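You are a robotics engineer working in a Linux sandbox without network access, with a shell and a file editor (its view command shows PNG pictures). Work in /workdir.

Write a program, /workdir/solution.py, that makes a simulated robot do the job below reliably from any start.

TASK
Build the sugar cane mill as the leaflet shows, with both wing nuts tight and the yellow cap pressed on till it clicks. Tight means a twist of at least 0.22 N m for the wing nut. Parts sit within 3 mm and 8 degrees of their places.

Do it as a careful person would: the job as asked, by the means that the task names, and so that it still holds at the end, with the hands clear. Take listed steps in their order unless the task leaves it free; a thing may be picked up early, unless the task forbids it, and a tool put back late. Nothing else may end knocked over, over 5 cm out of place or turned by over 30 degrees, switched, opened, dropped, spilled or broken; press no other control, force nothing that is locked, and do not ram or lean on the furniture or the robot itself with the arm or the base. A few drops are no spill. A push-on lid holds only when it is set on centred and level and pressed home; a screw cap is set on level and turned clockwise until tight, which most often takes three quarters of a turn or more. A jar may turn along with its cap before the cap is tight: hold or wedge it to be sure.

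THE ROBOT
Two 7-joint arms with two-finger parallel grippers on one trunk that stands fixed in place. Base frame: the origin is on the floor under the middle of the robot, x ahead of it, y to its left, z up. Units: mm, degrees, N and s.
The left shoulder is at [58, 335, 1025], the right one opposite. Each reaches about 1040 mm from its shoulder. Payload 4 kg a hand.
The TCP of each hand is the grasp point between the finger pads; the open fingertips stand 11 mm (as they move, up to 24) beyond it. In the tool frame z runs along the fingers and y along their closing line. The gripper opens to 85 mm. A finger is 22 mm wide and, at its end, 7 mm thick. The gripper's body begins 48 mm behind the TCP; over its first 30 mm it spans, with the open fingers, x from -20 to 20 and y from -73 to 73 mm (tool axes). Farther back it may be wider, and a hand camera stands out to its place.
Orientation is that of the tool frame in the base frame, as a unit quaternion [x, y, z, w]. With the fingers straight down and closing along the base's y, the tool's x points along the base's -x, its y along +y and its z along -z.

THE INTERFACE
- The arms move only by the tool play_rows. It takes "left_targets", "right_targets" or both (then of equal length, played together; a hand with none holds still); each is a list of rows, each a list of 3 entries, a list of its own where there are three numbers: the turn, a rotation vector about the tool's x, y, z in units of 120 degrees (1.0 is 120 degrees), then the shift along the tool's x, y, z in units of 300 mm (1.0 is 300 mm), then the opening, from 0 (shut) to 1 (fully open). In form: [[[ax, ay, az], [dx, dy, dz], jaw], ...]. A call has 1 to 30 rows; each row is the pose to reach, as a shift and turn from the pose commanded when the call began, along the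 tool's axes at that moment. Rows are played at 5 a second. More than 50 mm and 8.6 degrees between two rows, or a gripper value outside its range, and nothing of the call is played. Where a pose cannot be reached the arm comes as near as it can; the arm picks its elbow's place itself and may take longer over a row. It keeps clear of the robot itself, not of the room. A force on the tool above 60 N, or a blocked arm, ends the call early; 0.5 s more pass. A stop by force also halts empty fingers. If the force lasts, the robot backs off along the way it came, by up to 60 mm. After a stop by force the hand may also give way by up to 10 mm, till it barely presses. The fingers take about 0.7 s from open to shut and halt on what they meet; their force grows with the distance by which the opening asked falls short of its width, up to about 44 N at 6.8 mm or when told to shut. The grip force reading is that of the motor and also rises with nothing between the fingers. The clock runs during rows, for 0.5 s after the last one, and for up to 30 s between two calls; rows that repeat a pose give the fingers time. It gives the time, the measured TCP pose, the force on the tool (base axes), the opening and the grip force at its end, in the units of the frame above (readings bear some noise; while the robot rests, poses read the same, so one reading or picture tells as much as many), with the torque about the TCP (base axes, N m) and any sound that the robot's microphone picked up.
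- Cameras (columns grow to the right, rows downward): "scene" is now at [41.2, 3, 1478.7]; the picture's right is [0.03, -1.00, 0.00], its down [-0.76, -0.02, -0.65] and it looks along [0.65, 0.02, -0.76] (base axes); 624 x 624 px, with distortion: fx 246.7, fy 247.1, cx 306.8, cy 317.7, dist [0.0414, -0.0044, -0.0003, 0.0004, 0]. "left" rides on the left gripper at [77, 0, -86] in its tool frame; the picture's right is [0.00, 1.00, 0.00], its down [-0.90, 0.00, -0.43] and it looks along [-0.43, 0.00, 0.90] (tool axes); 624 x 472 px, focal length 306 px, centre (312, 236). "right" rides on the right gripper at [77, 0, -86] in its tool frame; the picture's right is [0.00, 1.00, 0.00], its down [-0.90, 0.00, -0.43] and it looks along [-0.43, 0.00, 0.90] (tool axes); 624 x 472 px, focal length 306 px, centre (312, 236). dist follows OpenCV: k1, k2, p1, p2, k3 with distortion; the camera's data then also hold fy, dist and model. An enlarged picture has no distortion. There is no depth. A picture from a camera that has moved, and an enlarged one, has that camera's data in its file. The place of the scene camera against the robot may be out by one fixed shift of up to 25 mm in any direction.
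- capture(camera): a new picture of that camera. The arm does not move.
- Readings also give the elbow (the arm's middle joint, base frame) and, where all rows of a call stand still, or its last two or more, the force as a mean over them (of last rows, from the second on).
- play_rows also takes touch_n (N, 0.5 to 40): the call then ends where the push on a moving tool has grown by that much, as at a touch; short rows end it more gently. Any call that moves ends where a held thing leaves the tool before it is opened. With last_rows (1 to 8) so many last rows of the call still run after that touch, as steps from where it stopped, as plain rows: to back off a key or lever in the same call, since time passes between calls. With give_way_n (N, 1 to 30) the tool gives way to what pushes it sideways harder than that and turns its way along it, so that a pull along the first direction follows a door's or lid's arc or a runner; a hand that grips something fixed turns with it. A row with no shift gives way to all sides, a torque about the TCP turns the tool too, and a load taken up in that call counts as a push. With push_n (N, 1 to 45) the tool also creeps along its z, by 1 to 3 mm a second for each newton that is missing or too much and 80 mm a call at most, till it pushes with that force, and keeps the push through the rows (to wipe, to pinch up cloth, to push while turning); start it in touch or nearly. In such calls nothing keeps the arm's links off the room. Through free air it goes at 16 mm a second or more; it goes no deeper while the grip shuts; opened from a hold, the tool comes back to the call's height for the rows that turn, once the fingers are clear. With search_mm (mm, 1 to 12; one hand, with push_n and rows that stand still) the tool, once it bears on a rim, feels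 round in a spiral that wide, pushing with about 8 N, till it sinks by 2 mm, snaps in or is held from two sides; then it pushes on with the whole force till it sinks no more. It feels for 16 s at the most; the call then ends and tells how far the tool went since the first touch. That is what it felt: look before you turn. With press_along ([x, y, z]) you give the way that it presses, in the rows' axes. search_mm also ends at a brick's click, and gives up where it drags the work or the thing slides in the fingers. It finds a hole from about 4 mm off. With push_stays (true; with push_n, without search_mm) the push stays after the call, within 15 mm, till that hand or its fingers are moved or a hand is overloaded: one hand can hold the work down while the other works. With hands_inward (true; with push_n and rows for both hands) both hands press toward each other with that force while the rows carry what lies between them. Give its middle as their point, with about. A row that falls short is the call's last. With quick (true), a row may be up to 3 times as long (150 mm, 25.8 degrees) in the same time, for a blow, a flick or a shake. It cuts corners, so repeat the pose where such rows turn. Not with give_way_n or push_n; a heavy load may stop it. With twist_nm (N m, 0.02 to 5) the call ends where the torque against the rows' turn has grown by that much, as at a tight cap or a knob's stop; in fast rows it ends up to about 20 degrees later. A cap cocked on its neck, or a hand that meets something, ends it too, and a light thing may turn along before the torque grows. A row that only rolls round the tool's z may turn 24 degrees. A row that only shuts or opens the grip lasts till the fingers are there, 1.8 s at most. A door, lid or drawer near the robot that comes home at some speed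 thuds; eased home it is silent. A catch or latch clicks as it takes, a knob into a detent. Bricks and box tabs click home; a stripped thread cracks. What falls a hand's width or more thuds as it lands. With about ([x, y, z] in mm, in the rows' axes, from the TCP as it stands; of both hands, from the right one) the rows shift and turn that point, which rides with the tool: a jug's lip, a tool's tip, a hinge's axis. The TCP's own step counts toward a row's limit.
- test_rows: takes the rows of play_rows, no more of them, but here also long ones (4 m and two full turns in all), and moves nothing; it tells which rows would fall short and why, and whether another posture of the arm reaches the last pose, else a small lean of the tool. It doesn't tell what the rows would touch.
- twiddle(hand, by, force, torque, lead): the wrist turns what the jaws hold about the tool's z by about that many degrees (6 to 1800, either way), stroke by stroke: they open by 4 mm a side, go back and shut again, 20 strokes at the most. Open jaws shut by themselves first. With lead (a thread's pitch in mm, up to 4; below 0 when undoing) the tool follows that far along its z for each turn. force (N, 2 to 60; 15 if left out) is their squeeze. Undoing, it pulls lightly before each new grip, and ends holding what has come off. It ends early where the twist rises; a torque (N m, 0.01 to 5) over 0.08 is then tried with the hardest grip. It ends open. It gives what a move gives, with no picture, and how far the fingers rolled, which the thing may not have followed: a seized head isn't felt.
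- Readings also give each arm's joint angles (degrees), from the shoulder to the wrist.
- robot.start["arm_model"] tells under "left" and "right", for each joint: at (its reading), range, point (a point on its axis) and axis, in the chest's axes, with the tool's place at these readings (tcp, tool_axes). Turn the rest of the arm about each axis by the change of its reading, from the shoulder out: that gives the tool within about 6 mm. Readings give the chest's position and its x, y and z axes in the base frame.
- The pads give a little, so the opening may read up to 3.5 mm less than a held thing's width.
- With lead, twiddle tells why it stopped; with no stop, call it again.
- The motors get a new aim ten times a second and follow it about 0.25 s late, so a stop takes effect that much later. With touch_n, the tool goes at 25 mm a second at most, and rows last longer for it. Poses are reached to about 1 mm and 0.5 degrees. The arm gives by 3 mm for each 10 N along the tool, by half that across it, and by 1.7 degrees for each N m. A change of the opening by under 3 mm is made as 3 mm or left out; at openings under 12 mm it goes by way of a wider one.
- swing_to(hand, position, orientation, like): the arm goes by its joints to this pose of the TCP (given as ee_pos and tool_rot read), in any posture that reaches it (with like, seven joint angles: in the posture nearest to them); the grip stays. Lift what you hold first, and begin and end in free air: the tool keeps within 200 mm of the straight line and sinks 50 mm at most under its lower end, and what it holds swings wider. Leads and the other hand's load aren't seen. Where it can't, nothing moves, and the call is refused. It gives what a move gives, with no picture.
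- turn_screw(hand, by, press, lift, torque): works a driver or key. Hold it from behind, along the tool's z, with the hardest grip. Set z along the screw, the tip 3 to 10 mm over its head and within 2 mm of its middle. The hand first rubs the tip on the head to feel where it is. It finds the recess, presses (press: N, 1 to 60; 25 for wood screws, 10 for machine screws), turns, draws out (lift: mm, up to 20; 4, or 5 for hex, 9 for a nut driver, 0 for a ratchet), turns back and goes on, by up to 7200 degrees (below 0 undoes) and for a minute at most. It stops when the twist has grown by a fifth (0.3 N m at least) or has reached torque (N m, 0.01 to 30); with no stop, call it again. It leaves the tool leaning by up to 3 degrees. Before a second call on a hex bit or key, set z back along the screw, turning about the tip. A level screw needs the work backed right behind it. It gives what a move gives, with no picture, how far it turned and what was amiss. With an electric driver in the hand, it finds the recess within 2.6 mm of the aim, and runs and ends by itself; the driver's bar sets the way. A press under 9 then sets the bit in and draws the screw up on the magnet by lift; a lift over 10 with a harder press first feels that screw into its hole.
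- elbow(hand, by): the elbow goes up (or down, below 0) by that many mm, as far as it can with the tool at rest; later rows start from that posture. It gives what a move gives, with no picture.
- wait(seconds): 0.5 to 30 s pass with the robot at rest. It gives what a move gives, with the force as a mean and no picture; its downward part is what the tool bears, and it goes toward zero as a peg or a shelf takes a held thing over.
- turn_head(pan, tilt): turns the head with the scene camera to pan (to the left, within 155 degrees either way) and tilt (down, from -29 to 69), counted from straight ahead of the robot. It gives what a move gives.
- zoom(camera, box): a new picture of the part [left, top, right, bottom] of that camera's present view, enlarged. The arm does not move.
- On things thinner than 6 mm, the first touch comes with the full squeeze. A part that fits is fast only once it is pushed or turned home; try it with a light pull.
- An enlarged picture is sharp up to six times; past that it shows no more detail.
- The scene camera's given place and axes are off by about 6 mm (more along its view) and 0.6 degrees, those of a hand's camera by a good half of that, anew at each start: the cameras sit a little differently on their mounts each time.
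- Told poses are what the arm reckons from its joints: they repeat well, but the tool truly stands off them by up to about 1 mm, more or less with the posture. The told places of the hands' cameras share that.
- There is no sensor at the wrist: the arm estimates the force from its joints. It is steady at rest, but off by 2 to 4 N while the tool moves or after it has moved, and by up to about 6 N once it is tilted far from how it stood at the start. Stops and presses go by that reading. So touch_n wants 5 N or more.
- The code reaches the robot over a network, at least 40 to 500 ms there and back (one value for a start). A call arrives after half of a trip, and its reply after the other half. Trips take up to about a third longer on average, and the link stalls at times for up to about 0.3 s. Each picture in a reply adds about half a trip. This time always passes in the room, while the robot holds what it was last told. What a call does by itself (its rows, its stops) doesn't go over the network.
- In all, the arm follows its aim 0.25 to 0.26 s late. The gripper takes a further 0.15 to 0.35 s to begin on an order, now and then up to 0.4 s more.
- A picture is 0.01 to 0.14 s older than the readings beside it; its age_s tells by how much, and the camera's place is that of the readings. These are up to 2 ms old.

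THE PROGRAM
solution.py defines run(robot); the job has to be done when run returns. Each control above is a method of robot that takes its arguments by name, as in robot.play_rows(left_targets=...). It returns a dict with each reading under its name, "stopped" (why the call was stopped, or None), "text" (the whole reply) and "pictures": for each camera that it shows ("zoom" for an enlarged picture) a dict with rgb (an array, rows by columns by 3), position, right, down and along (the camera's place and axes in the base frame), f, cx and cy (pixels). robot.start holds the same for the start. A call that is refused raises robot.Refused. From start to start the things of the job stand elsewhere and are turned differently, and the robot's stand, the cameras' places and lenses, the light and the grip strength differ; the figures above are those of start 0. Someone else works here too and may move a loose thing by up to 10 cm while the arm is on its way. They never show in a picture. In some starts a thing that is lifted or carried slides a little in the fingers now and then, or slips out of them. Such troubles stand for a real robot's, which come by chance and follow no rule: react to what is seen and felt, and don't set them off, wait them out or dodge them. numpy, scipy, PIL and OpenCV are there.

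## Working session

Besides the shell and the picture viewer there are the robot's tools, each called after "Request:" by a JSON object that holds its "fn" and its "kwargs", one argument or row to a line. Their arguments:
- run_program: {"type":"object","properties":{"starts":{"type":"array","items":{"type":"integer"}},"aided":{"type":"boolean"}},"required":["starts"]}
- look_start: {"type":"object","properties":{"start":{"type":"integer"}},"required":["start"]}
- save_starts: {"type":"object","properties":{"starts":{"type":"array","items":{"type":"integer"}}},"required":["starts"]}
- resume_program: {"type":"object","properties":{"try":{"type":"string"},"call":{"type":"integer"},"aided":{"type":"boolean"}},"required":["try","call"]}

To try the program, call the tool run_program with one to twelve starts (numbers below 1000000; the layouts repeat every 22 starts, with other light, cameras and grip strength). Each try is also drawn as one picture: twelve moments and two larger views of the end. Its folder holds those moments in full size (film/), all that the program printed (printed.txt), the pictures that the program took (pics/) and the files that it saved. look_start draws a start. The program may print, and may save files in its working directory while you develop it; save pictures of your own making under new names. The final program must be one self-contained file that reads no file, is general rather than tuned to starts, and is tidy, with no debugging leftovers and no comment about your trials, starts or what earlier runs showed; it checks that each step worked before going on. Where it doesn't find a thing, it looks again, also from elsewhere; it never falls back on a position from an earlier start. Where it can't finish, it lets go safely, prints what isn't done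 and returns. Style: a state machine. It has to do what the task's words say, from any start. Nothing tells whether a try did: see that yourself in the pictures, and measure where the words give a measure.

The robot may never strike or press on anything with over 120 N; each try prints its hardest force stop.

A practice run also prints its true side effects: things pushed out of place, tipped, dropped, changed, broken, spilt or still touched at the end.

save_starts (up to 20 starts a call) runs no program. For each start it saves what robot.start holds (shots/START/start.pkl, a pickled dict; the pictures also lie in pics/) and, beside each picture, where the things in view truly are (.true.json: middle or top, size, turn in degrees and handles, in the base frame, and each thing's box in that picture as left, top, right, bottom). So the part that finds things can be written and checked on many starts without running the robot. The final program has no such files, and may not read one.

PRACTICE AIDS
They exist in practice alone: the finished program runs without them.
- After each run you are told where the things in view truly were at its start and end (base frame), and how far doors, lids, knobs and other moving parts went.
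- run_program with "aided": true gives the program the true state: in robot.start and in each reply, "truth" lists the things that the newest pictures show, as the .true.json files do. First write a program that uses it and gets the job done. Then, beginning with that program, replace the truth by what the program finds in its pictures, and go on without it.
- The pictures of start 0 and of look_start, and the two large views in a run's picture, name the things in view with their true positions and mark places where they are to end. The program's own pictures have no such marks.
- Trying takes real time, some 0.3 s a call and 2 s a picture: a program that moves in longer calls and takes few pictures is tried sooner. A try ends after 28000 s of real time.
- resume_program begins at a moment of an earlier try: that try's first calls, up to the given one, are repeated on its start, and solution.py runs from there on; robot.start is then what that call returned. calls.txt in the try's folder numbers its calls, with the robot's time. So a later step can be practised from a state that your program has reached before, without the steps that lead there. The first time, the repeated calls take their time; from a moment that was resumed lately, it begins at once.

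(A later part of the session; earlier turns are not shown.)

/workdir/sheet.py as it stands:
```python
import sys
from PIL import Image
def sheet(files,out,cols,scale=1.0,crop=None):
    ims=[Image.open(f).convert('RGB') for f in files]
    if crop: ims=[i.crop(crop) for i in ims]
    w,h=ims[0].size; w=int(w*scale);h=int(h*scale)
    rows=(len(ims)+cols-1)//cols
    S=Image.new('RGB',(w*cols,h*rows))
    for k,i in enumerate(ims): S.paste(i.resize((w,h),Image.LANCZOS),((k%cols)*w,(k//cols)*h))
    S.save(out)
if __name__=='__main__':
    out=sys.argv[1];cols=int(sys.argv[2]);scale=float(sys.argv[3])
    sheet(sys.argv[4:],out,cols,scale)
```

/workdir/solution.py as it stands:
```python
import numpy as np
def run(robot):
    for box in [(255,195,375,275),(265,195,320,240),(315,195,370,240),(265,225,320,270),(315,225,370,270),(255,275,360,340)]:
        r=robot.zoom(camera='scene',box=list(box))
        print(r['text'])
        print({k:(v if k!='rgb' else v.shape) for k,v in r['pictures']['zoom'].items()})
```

View /workdir/runs/002_start0/pics/001_zoom.png

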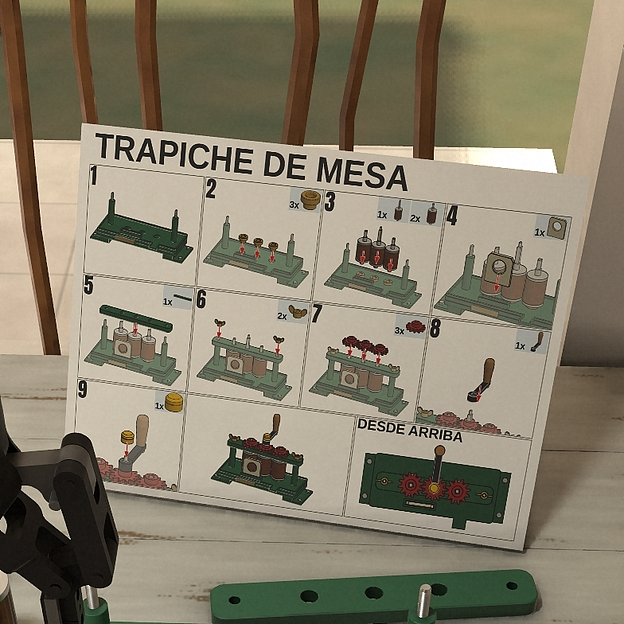

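View /workdir/runs/002_start0/film.png

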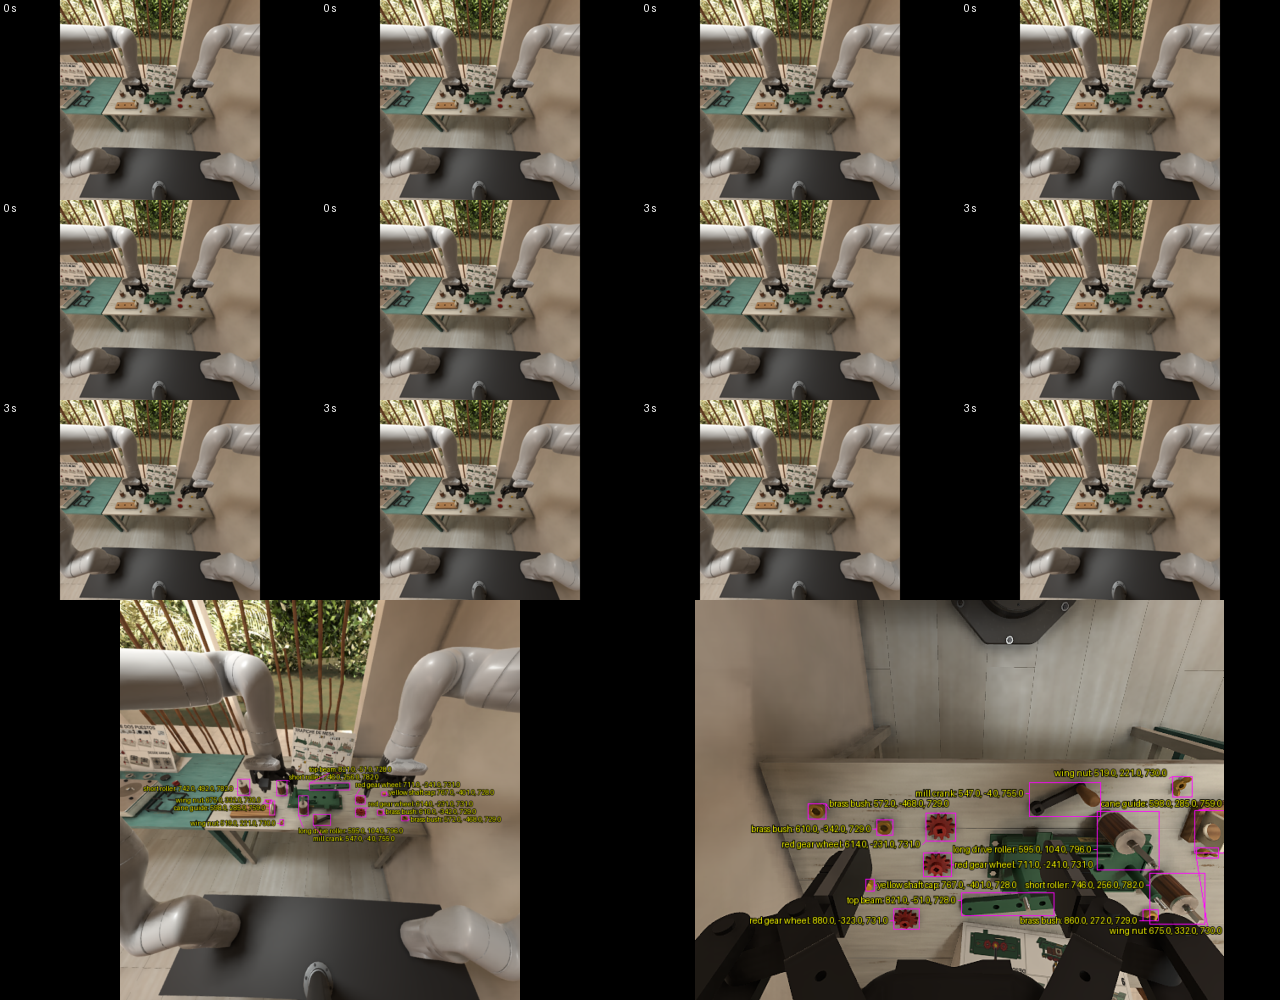

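View /workdir/runs/002_start0/pics/006_zoom.png

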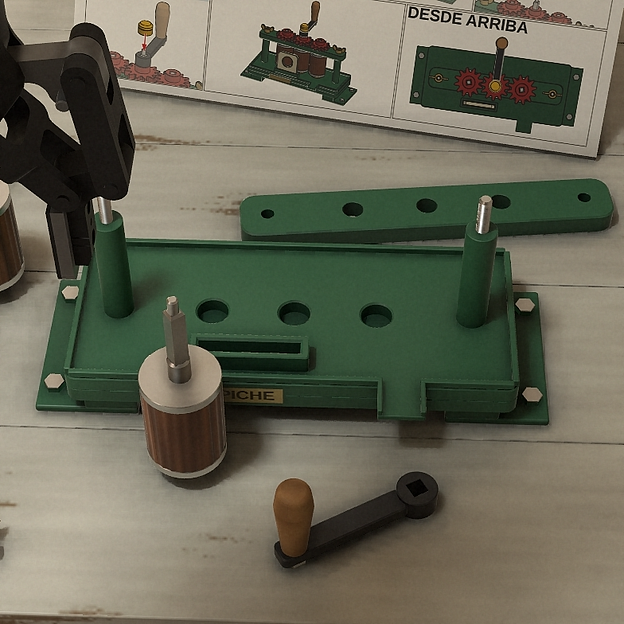

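```bash
cd /workdir; python3 sheet.py v/leaf.png 2 1.2 runs/002_start0/pics/00{2,3,4,5}_zoom.png
```

```text
(no output)
```

View /workdir/v/leaf.png

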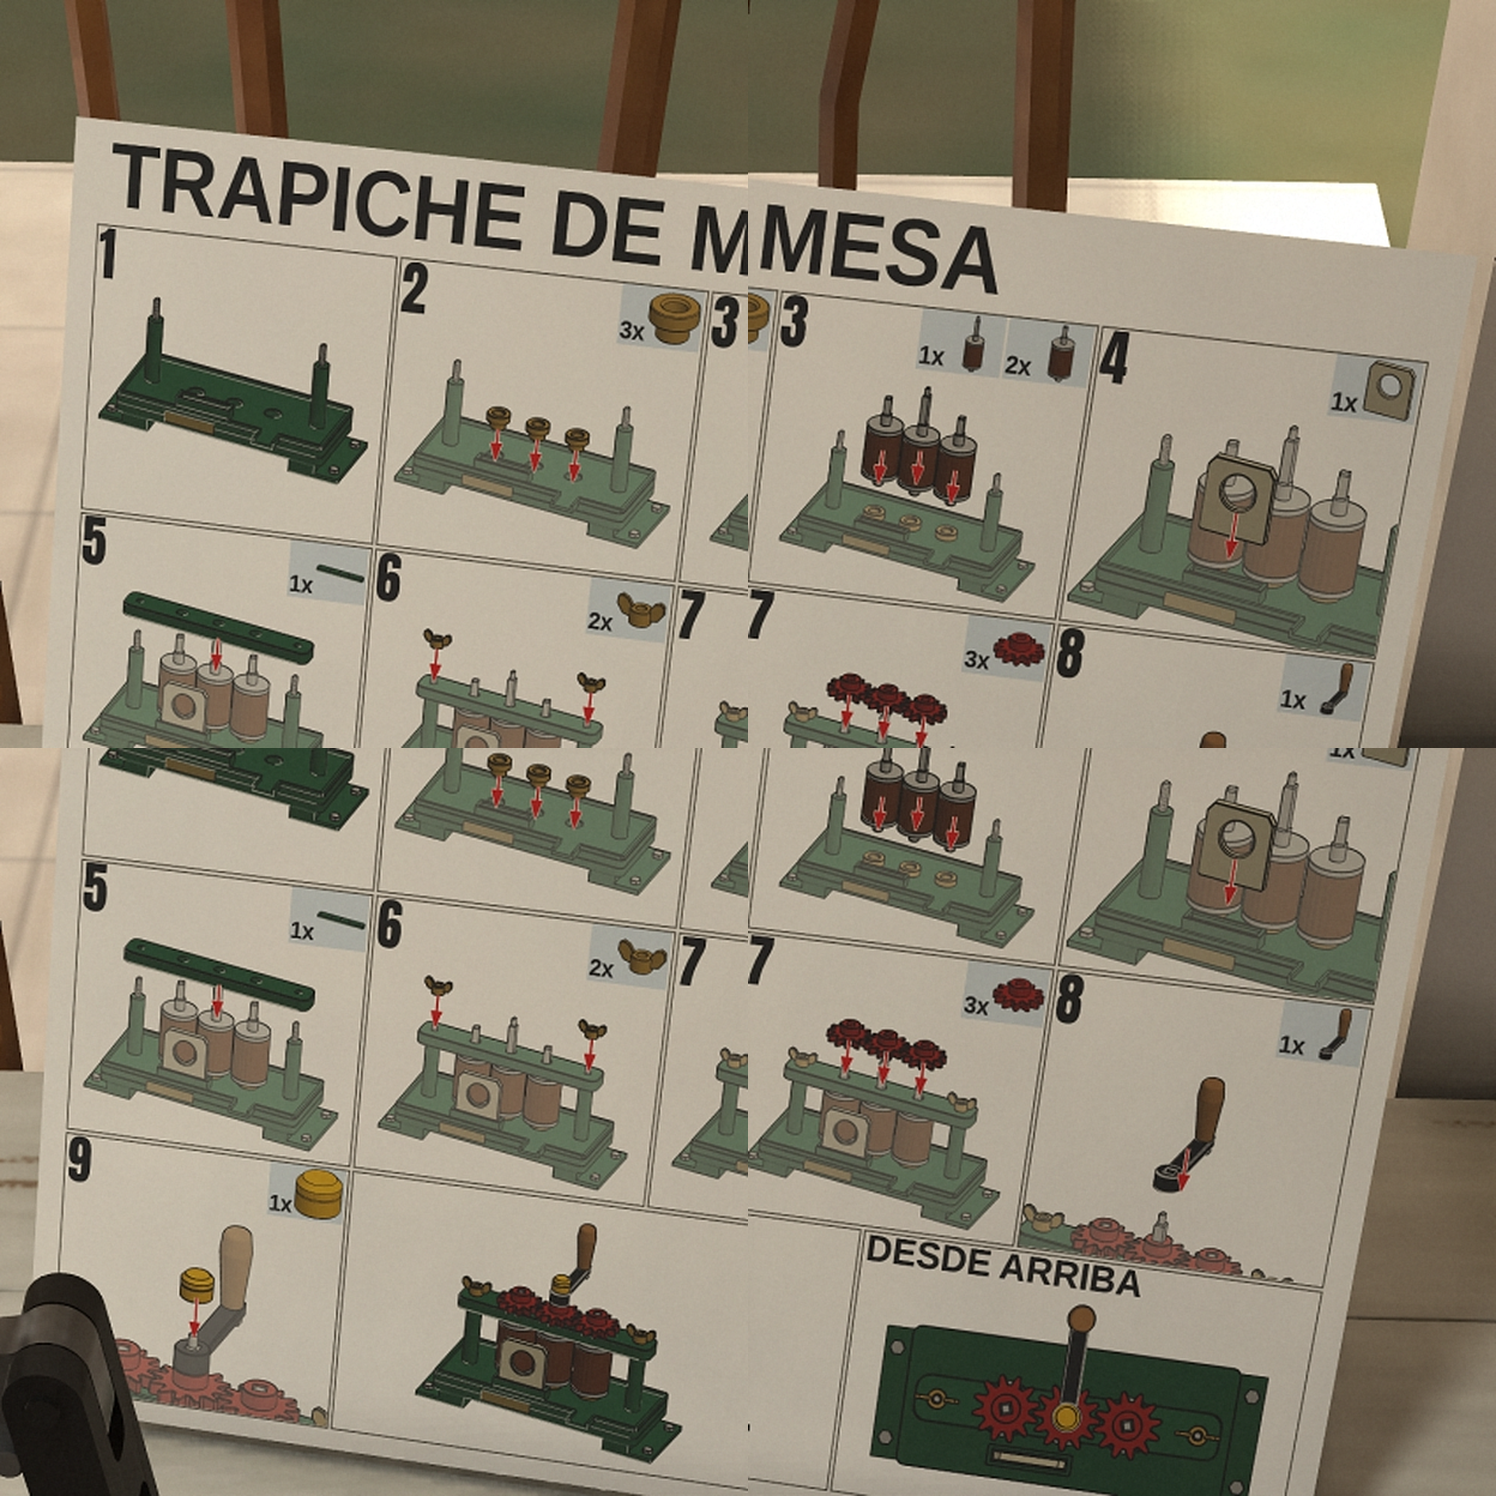

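```bash
cd /workdir; mkdir -p src; cat > src/lib0.py <<'E'
import numpy as np, pickle, json
from scipy.spatial.transform import Rotation as Rot
np.set_printoptions(precision=2,suppress=True,linewidth=160)
CAM_P=np.array([77.,0,-86])
def down(yaw=0.,pitch=0.):
    R0=np.diag([-1.,1,-1])
    return Rot.from_euler('z',yaw,degrees=True).as_matrix()@R0@Rot.from_euler('y',pitch,degrees=True).as_matrix()
class Bot:
    def __init__(s,robot):
        s.r=robot; s.last=robot.start; s.jaw={'left':1.,'right':1.}
        s.cmd={h:s.meas(h) for h in('left','right')}
    def meas(s,h):
        return np.array(s.last[h+'_ee_pos'],float),Rot.from_quat(s.last[h+'_tool_rot']).as_matrix()
    def call(s,name,**k):
        r=getattr(s.r,name)(**k)
        if 'left_ee_pos' in r: s.last=r
        return r
    def move(s,h,p,R=None,jaw=None,step=40.,hold=0,sync=False,**k):
        if sync: s.cmd[h]=s.meas(h)
        p0,R0=s.cmd[h]
        if R is None: R=R0
        if jaw is not None: s.jaw[h]=jaw
        p=np.array(p,float)
        ang=np.degrees(Rot.from_matrix(R0.T@R).magnitude())
        n=max(1,int(np.ceil(max(np.linalg.norm(p-p0)/step,ang/8.))))
        rv=Rot.from_matrix(R0.T@R).as_rotvec()
        poses=[(p0+(p-p0)*i/n,R0@Rot.from_rotvec(rv*i/n).as_matrix()) for i in range(1,n+1)]+[(p,R)]*hold
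        while poses:
            ch,poses=poses[:30],poses[30:]
            p0,R0=s.cmd[h]
            rows=[[list(np.degrees(Rot.from_matrix(R0.T@Ri).as_rotvec())/120),list(R0.T@(pi-p0)/300),s.jaw[h]] for pi,Ri in ch]
            r=s.call('play_rows',**{h+'_targets':rows},**k)
            s.cmd[h]=ch[-1]
            if r['stopped']:
                print('STOP',r['stopped']); s.cmd[h]=s.meas(h); break
        pm,Rm=s.meas(h)
        print(h,'->',p,'err',pm-p,np.degrees(Rot.from_matrix(Rm@R.T).as_rotvec()),'F',r[h+'_wrist_force'],'w',r[h+'_grip_width'],'t',r['time'])
        return r
    def look(s,h,target,dist,yaw=0,pitch=0):
        R=down(yaw,pitch)
        al=R@np.array([-0.43,0,0.903])
        return s.move(h,np.array(target)-al*dist-R@CAM_P,R)
    def zoom(s,h,target,half):
        p,R=s.meas(h)
        c=p+R@CAM_P
        d=R.T@(np.array(target)-c)
        z=d@[-0.43,0,0.903]; u=312+306*d[1]/z; v=236+306*(d@[-0.903,0,-0.43])/z
        w=306*half/z
        box=[max(0,u-w*624/472),max(0,v-w),min(624,u+w*624/472),min(472,v+w)]
        return s.call('zoom',camera=h,box=[float(b) for b in box])
E
cat src/lib0.py > solution.py; cat >> solution.py <<'E'
def run(robot):
    b=Bot(robot)
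    print(robot.start['truth'])
    r=b.look('right',[614,-231,735],230)
    print(r['text']); print(r.keys(), r['pictures'].keys())
    b.zoom('right',[614,-231,735],40)
    b.look('right',[614,-231,735],200,0,25.5); b.zoom('right',[614,-231,735],35)
    b.look('right',[610,-342,735],200,0,25.5); b.zoom('right',[610,-342,735],25)
    b.look('right',[610,-342,730],230,0,-30); b.zoom('right',[610,-342,730],25)
    b.look('right',[767,-401,730],230,0,-30); b.zoom('right',[767,-401,730],25)
    b.look('right',[767,-401,730],200,0,25.5); b.zoom('right',[767,-401,730],25)
    b.look('right',[711,-241,730],230,0,-30); b.zoom('right',[711,-241,730],35)
    b.move('left',[400,400,1080])
    b.move('right',[600,-200,1000],down())
    b.look('right',[547,-4,740],300,0,25.5); b.zoom('right',[547,-4,740],60)
    b.look('right',[680,20,750],330,0,25.5); b.zoom('right',[680,20,750],140)
    b.zoom('right',[680,20,750],50)
    b.zoom('right',[595,104,850],40)
    b.look('right',[821,-51,736],330,0,10); b.zoom('right',[821,-51,736],110)
    b.move('right',[600,-200,1000],down())
    b.look('left',[519,221,730],220,0,25.5); b.zoom('left',[519,221,730],25)
    b.look('left',[519,221,730],240,70,-30); b.zoom('left',[519,221,730],25)
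    b.move('left',[500,300,1000],down(-60))
    b.look('left',[598,285,760],330,-80,-20); b.zoom('left',[598,285,760],50)
    b.zoom('left',[595,104,796],90)
    b.zoom('left',[595,104,850],40)
    b.move('left',[500,400,1000],down())
    b.look('left',[742,492,782],300,0,-45); b.zoom('left',[742,492,782],70)
    b.look('left',[742,492,782],330,0,25.5); b.zoom('left',[742,492,830],30)
E
```

```text
(no output)
```

Request:
{"fn": "run_program", "kwargs": {
  "starts": [0],
  "aided": true
}}

```text
start 0: the program ran to its end; ended at 60 s after 39 calls; force stops 0; side effects: none; picture: runs/003_start0/film.png
truly, at the start (base frame, mm): brass bush middle [860.0, 272.0, 729.0], turned -77.0 degrees; short roller middle [746.0, 256.0, 782.0], turned -95.0 degrees; red gear wheel middle [614.0, -231.0, 731.0], turned -84.0 degrees; brass bush middle [610.0, -342.0, 729.0], turned -159.0 degrees; long drive roller middle [595.0, 104.0, 796.0], turned 127.0 degrees; red gear wheel middle [880.0, -323.0, 731.0], turned 120.0 degrees; brass bush middle [572.0, -468.0, 729.0], turned 114.0 degrees; short roller middle [742.0, 492.0, 782.0], turned 63.0 degrees; red gear wheel middle [711.0, -241.0, 731.0], turned 140.0 degrees; cane guide middle [598.0, 285.0, 759.0], turned 2.0 degrees; top beam middle [821.0, -51.0, 728.0], turned 96.0 degrees; mill crank middle [547.0, -4.0, 755.0], turned 120.0 degrees; wing nut middle [675.0, 332.0, 730.0], turned -90.0 degrees; wing nut middle [519.0, 221.0, 730.0], turned -19.0 degrees; yellow shaft cap middle [767.0, -401.0, 728.0], turned -95.0 degrees
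truly, at the end (base frame, mm): brass bush middle [860.0, 272.0, 729.0], turned -77.0 degrees; short roller middle [746.0, 256.0, 782.0], turned -95.0 degrees; red gear wheel middle [614.0, -231.0, 731.0], turned -84.0 degrees; brass bush middle [610.0, -342.0, 729.0], turned -159.0 degrees; long drive roller middle [595.0, 104.0, 796.0], turned 127.0 degrees; red gear wheel middle [880.0, -323.0, 731.0], turned 120.0 degrees; brass bush middle [572.0, -468.0, 729.0], turned 114.0 degrees; short roller middle [742.0, 492.0, 782.0], turned 63.0 degrees; red gear wheel middle [711.0, -241.0, 731.0], turned 140.0 degrees; cane guide middle [598.0, 285.0, 759.0], turned 2.0 degrees; top beam middle [821.0, -51.0, 728.0], turned 96.0 degrees; mill crank middle [547.0, -4.0, 755.0], turned 120.0 degrees; wing nut middle [675.0, 332.0, 730.0], turned -90.0 degrees; wing nut middle [519.0, 221.0, 730.0], turned -19.0 degrees; yellow shaft cap middle [767.0, -401.0, 728.0], turned -95.0 degrees; wooden roller holder middle [593.0, 395.0, 731.0], turned -88.0 degrees
hest position', 'chest axes', 'head pan, tilt', 'truth', 'pictures']) dict_keys([])
right -> [ 646.6  -231.    824.26] err [-0.2   0.   -0.06] [0.03 0.15 0.11] F [0.5, 0.6, 0.4] w 85.3 t 4.8
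right -> [ 642.6  -342.    824.26] err [-0.8  -0.5  -0.06] [0.03 0.15 0.11] F [-1.2, 0.2, 0.8] w 85.3 t 6.7
STOP stopped in row 5 (right hand): the arm was blocked; the commanded pose is now the measured one
right -> [ 530.19 -342.    824.44] err [62.81  1.6   0.16] [-0.79 30.34  0.27] F [-0.2, 0.1, 1.0] w 85.3 t 9.3
STOP stopped in row 2 (right hand): the arm was blocked; the commanded pose is now the measured one
right -> [ 687.19 -401.    824.44] err [-82.69  67.    -6.34] [-0.73 26.67  1.84] F [1.6, 0.6, 1.5] w 85.3 t 10.9
right -> [ 799.6  -401.    819.26] err [-87.8   26.7   -0.06] [  0.19 -12.87   0.31] F [1.7, 0.2, 2.0] w 85.3 t 14.1
STOP stopped in row 3 (right hand): the arm was blocked (upper arm on something outside); the commanded pose is now the measured one
right -> [ 631.19 -241.    824.44] err [ 39.91 -90.8  -14.74] [-0.28 28.4   0.16] F [0.3, 0.5, 1.4] w 85.3 t 16.7
left -> [ 400.  400. 1080.] err [-0.5 -1.3  0. ] [0. 0. 0.] F [-0.6, -0.9, 0.8] w 85.3 t 20.1
right -> [ 600. -200. 1000.] err [-0.4 -1.6  0.2] [0.23 0.23 0.46] F [-0.7, -0.3, 0.9] w 85.3 t 22.6
right -> [579.67  -4.   929.27] err [  1.63 -31.2   11.13] [ 0.05 -3.94  0.22] F [0.3, -2.2, 0.1] w 85.3 t 26.0
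right -> [712.69  20.   969.28] err [-130.29  -55.2   -29.18] [ 0.05 -3.94  0.22] F [1.1, -2.2, 0.4] w 85.3 t 27.5
right -> [793.9  -51.   956.04] err [-129.3   -53.9   -24.14] [ 0.26 -4.04  0.32] F [-0.9, 0.1, 0.5] w 85.3 t 31.0
right -> [ 600. -200. 1000.] err [-130.7  -54.8  -37.2] [ 0.34 -3.78  0.34] F [0.3, 0.7, 0.2] w 85.3 t 34.6
left -> [551.62 221.   839.26] err [0.28 0.9  0.94] [-0.22  0.04  0.05] F [-1.1, -0.8, 0.9] w 85.3 t 37.9
left -> [488.89 138.26 830.11] err [0.11 1.54 1.79] [-0.04 -0.07  0.16] F [1.9, 0.1, 2.4] w 85.3 t 41.4
left -> [ 500.  300. 1000.] err [-0.5 -0.3 -0.1] [0.   0.   0.25] F [-0.5, 1.0, 1.6] w 85.3 t 47.1
left -> [574.82 416.46 937.01] err [ -71.92 -110.96   58.29] [17.65  6.44 18.87] F [0.2, -1.2, 0.9] w 85.3 t 48.2
left -> [ 500.  400. 1000.] err [ -52.6 -151.7   54.9] [17.7   6.13 18.74] F [-0.4, -0.9, 1.2] w 85.3 t 52.6
left -> [574.49 492.   875.97] err [-104.59 -101.3    86.03] [17.84  6.53 18.91] F [0.0, -0.7, 1.4] w 85.3 t 54.8
left -> [ 774.69  492.   1001.28] err [-149.09  -77.6    40.82] [ 20.4  -11.4   15.68] F [-0.8, -1.1, 0.8] w 85.3 t 59.1
```

```bash
cd /workdir; cut -c1-600 runs/003_start0/printed.txt | head -40; cat runs/003_start0/calls.txt | head -50
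```

```text
[{'name': 'brass bush', 'centre': [860.0, 272.0, 729.0], 'size': [30.0, 30.0, 19.0], 'yaw': -77.0, 'tilt': 0, 'foot_top_z': [720.0, 739.0]}, {'name': 'short roller', 'centre': [746.0, 256.0, 782.0], 'size': [50.0, 50.0, 124.0], 'yaw': -95.0, 'tilt': 0, 'foot_top_z': [720.0, 844.0]}, {'name': 'red gear wheel', 'centre': [614.0, -231.0, 731.0], 'size': [61.0, 61.0, 22.0], 'yaw': -84.0, 'tilt': 0, 'foot_top_z': [720.0, 742.0]}, {'name': 'brass bush', 'centre': [610.0, -342.0, 729.0], 'size': [30.0, 30.0, 19.0], 'yaw': -159.0, 'tilt': 0, 'foot_top_z': [720.0, 739.0]}, {'name': 'long drive roller',
right -> [ 592.1  -231.    856.69] err [-0.6   0.5  -0.19] [0.11 0.11 0.  ] F [-1.0, -1.3, 0.2] w 85.3 t 2.3
time: 2.3
left_ee_pos: [431.2, 159.4, 1078.2]
left_tool_rot: [0.001, 1.0, 0.0, 0.0]
left_wrist_force: [-0.3, -1.4, 0.3]
left_ft_torque: [0.11, -0.08, 0.0]
left_grip_width: 85.3
left_gripper_force: 0.0
left_joint angles: [-16.2, 23.1, -60.7, 83.7, 20.1, 84.8, 135.7]
left_elbow: [210.9, 382.9, 1414.1]
right_ee_pos: [591.5, -230.5, 856.5]
right_tool_rot: [0.0, 1.0, 0.001, -0.001]
right_wrist_force: [-1.0, -1.3, 0.2]
right_ft_torque: [0.2, -0.15, -0.04]
right_grip_width: 85.3
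right_gripper_force: 0.0
right_joint angles: [-15.9, 52.8, -52.0, 80.7, 42.7, 67.3, 138.5]
right_elbow: [377.0, -428.1, 1282.8]
right joints allow a turn about the tool's z of: [360.0, -50.0]
chest position: [0.1, 0.0, 1024.9]
chest axes: [[1.0, 0.0, 0.0], [0.0, 1.0, 0.0], [0.0, 0.0, 1.0]]
head pan, tilt: [1.8, 49.7]
dict_keys(['stopped', 'text', 'time', 'left_ee_pos', 'left_tool_rot', 'left_wrist_force', 'left_ft_torque', 'left_grip_width', 'left_gripper_force', 'left_joint angles', 'left_elbow', 'right_ee_pos', 'right_tool_rot', 'right_wrist_force', 'right_ft_torque', 'right_grip_width', 'right_gripper_force', 'right_joint angles', 'right_elbow', "right joints allow a turn about the tool's z of", 'chest position', 'chest axes', 'head pan, tilt', 'truth', 'pictures']) dict_keys([])
right -> [ 646.6  -231.    824.26] err [-0.2   0.   -0.06] [0.03 0.15 0.11] F [0.5, 0.6, 0.4] w 85.3 t 4.8
right -> [ 642.6  -342.    824.26] err [-0.8  -0.5  -0.06] [0.03 0.15 0.11] F [-1.2, 0.2, 0.8] w 85.3 t 6.7
STOP stopped in row 5 (right hand): the arm was blocked; the commanded pose is now the measured one
right -> [ 530.19 -342.    824.44] err [62.81  1.6   0.16] [-0.79 30.34  0.27] F [-0.2, 0.1, 1.0] w 85.3 t 9.3
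STOP stopped in row 2 (right hand): the arm was blocked; the commanded pose is now the measured one
right -> [ 687.19 -401.    824.44] err [-82.69  67.    -6.34] [-0.73 26.67  1.84] F [1.6, 0.6, 1.5] w 85.3 t 10.9
right -> [ 799.6  -401.    819.26] err [-87.8   26.7   -0.06] [  0.19 -12.87   0.31] F [1.7, 0.2, 2.0] w 85.3 t 14.1
STOP stopped in row 3 (right hand): the arm was blocked (upper arm on something outside); the commanded pose is now the measured one
right -> [ 631.19 -241.    824.44] err [ 39.91 -90.8  -14.74] [-0.28 28.4   0.16] F [0.3, 0.5, 1.4] w 85.3 t 16.7
left -> [ 400.  400. 1080.] err [-0.5 -1.3  0. ] [0. 0. 0.] F [-0.6, -0.9, 0.8] w 85.3 t 20.1
right -> [ 600. -200. 1000.] err [-0.4 -1.6  0.2] [0.23 0.23 0.46] F [-0.7, -0.3, 0.9] w 85.3 t 22.6
right -> [579.67  -4.   929.27] err [  1.63 -31.2   11.13] [ 0.05 -3.94  0.22] F [0.3, -2.2, 0.1] w 85.3 t 26.0
right -> [712.69  20.   969.28] err [-130.29  -55.2   -29.18] [ 0.05 -3.94  0.22] F [1.1, -2.2, 0.4] w 85.3 t 27.5
right -> [793.9  -51.   956.04] err [-129.3   -53.9   -24.14] [ 0.26 -4.04  0.32] F [-0.9, 0.1, 0.5] w 85.3 t 31.0
right -> [ 600. -200. 1000.] err [-130.7  -54.8  -37.2] [ 0.34 -3.78  0.34] F [0.3, 0.7, 0.2] w 85.3 t 34.6
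left -> [551.62 221.   839.26] err [0.28 0.9  0.94] [-0.22  0.04  0.05] F [-1.1, -0.8, 0.9] w 85.3 t 37.9
1 2.3 s play_rows
2 2.6 s zoom
3 4.8 s play_rows
4 5.1 s zoom
5 6.7 s play_rows
6 7.0 s zoom
7 9.3 s play_rows
8 9.6 s zoom
9 10.9 s play_rows
10 11.3 s zoom
11 14.1 s play_rows
12 14.4 s zoom
13 16.7 s play_rows
14 17.0 s zoom
15 20.1 s play_rows
16 22.6 s play_rows
17 26.0 s play_rows
18 26.3 s zoom
19 27.5 s play_rows
20 27.8 s zoom
21 28.2 s zoom
22 28.7 s zoom
23 31.0 s play_rows
24 31.3 s zoom
25 34.6 s play_rows
26 37.9 s play_rows
27 38.2 s zoom
28 41.4 s play_rows
29 41.7 s zoom
30 47.1 s play_rows
31 48.2 s play_rows
32 48.5 s zoom
33 49.0 s zoom
34 49.5 s zoom
35 52.6 s play_rows
36 54.8 s play_rows
37 55.1 s zoom
38 59.1 s play_rows
39 59.5 s zoom
```

View /workdir/runs/003_start0/film.png

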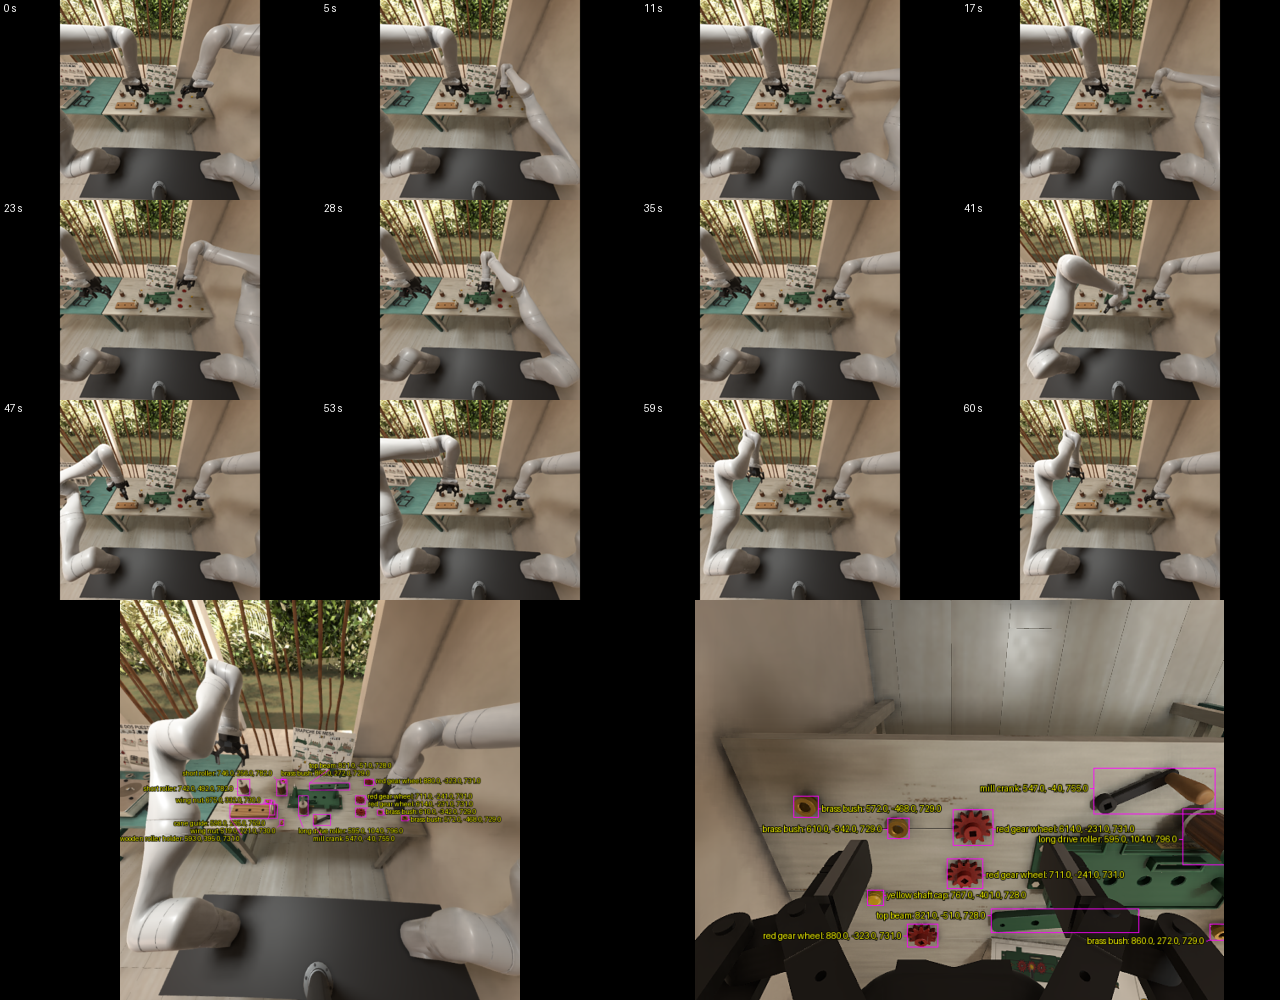

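```bash
cd /workdir; ls runs/003_start0/pics/*.png | wc -l; python3 sheet.py v/a.png 3 1.0 $(ls runs/003_start0/pics/*zoom.png | head -9); python3 sheet.py v/b.png 3 1.0 $(ls runs/003_start0/pics/*zoom.png | tail -n +10)
```

```text
22
```

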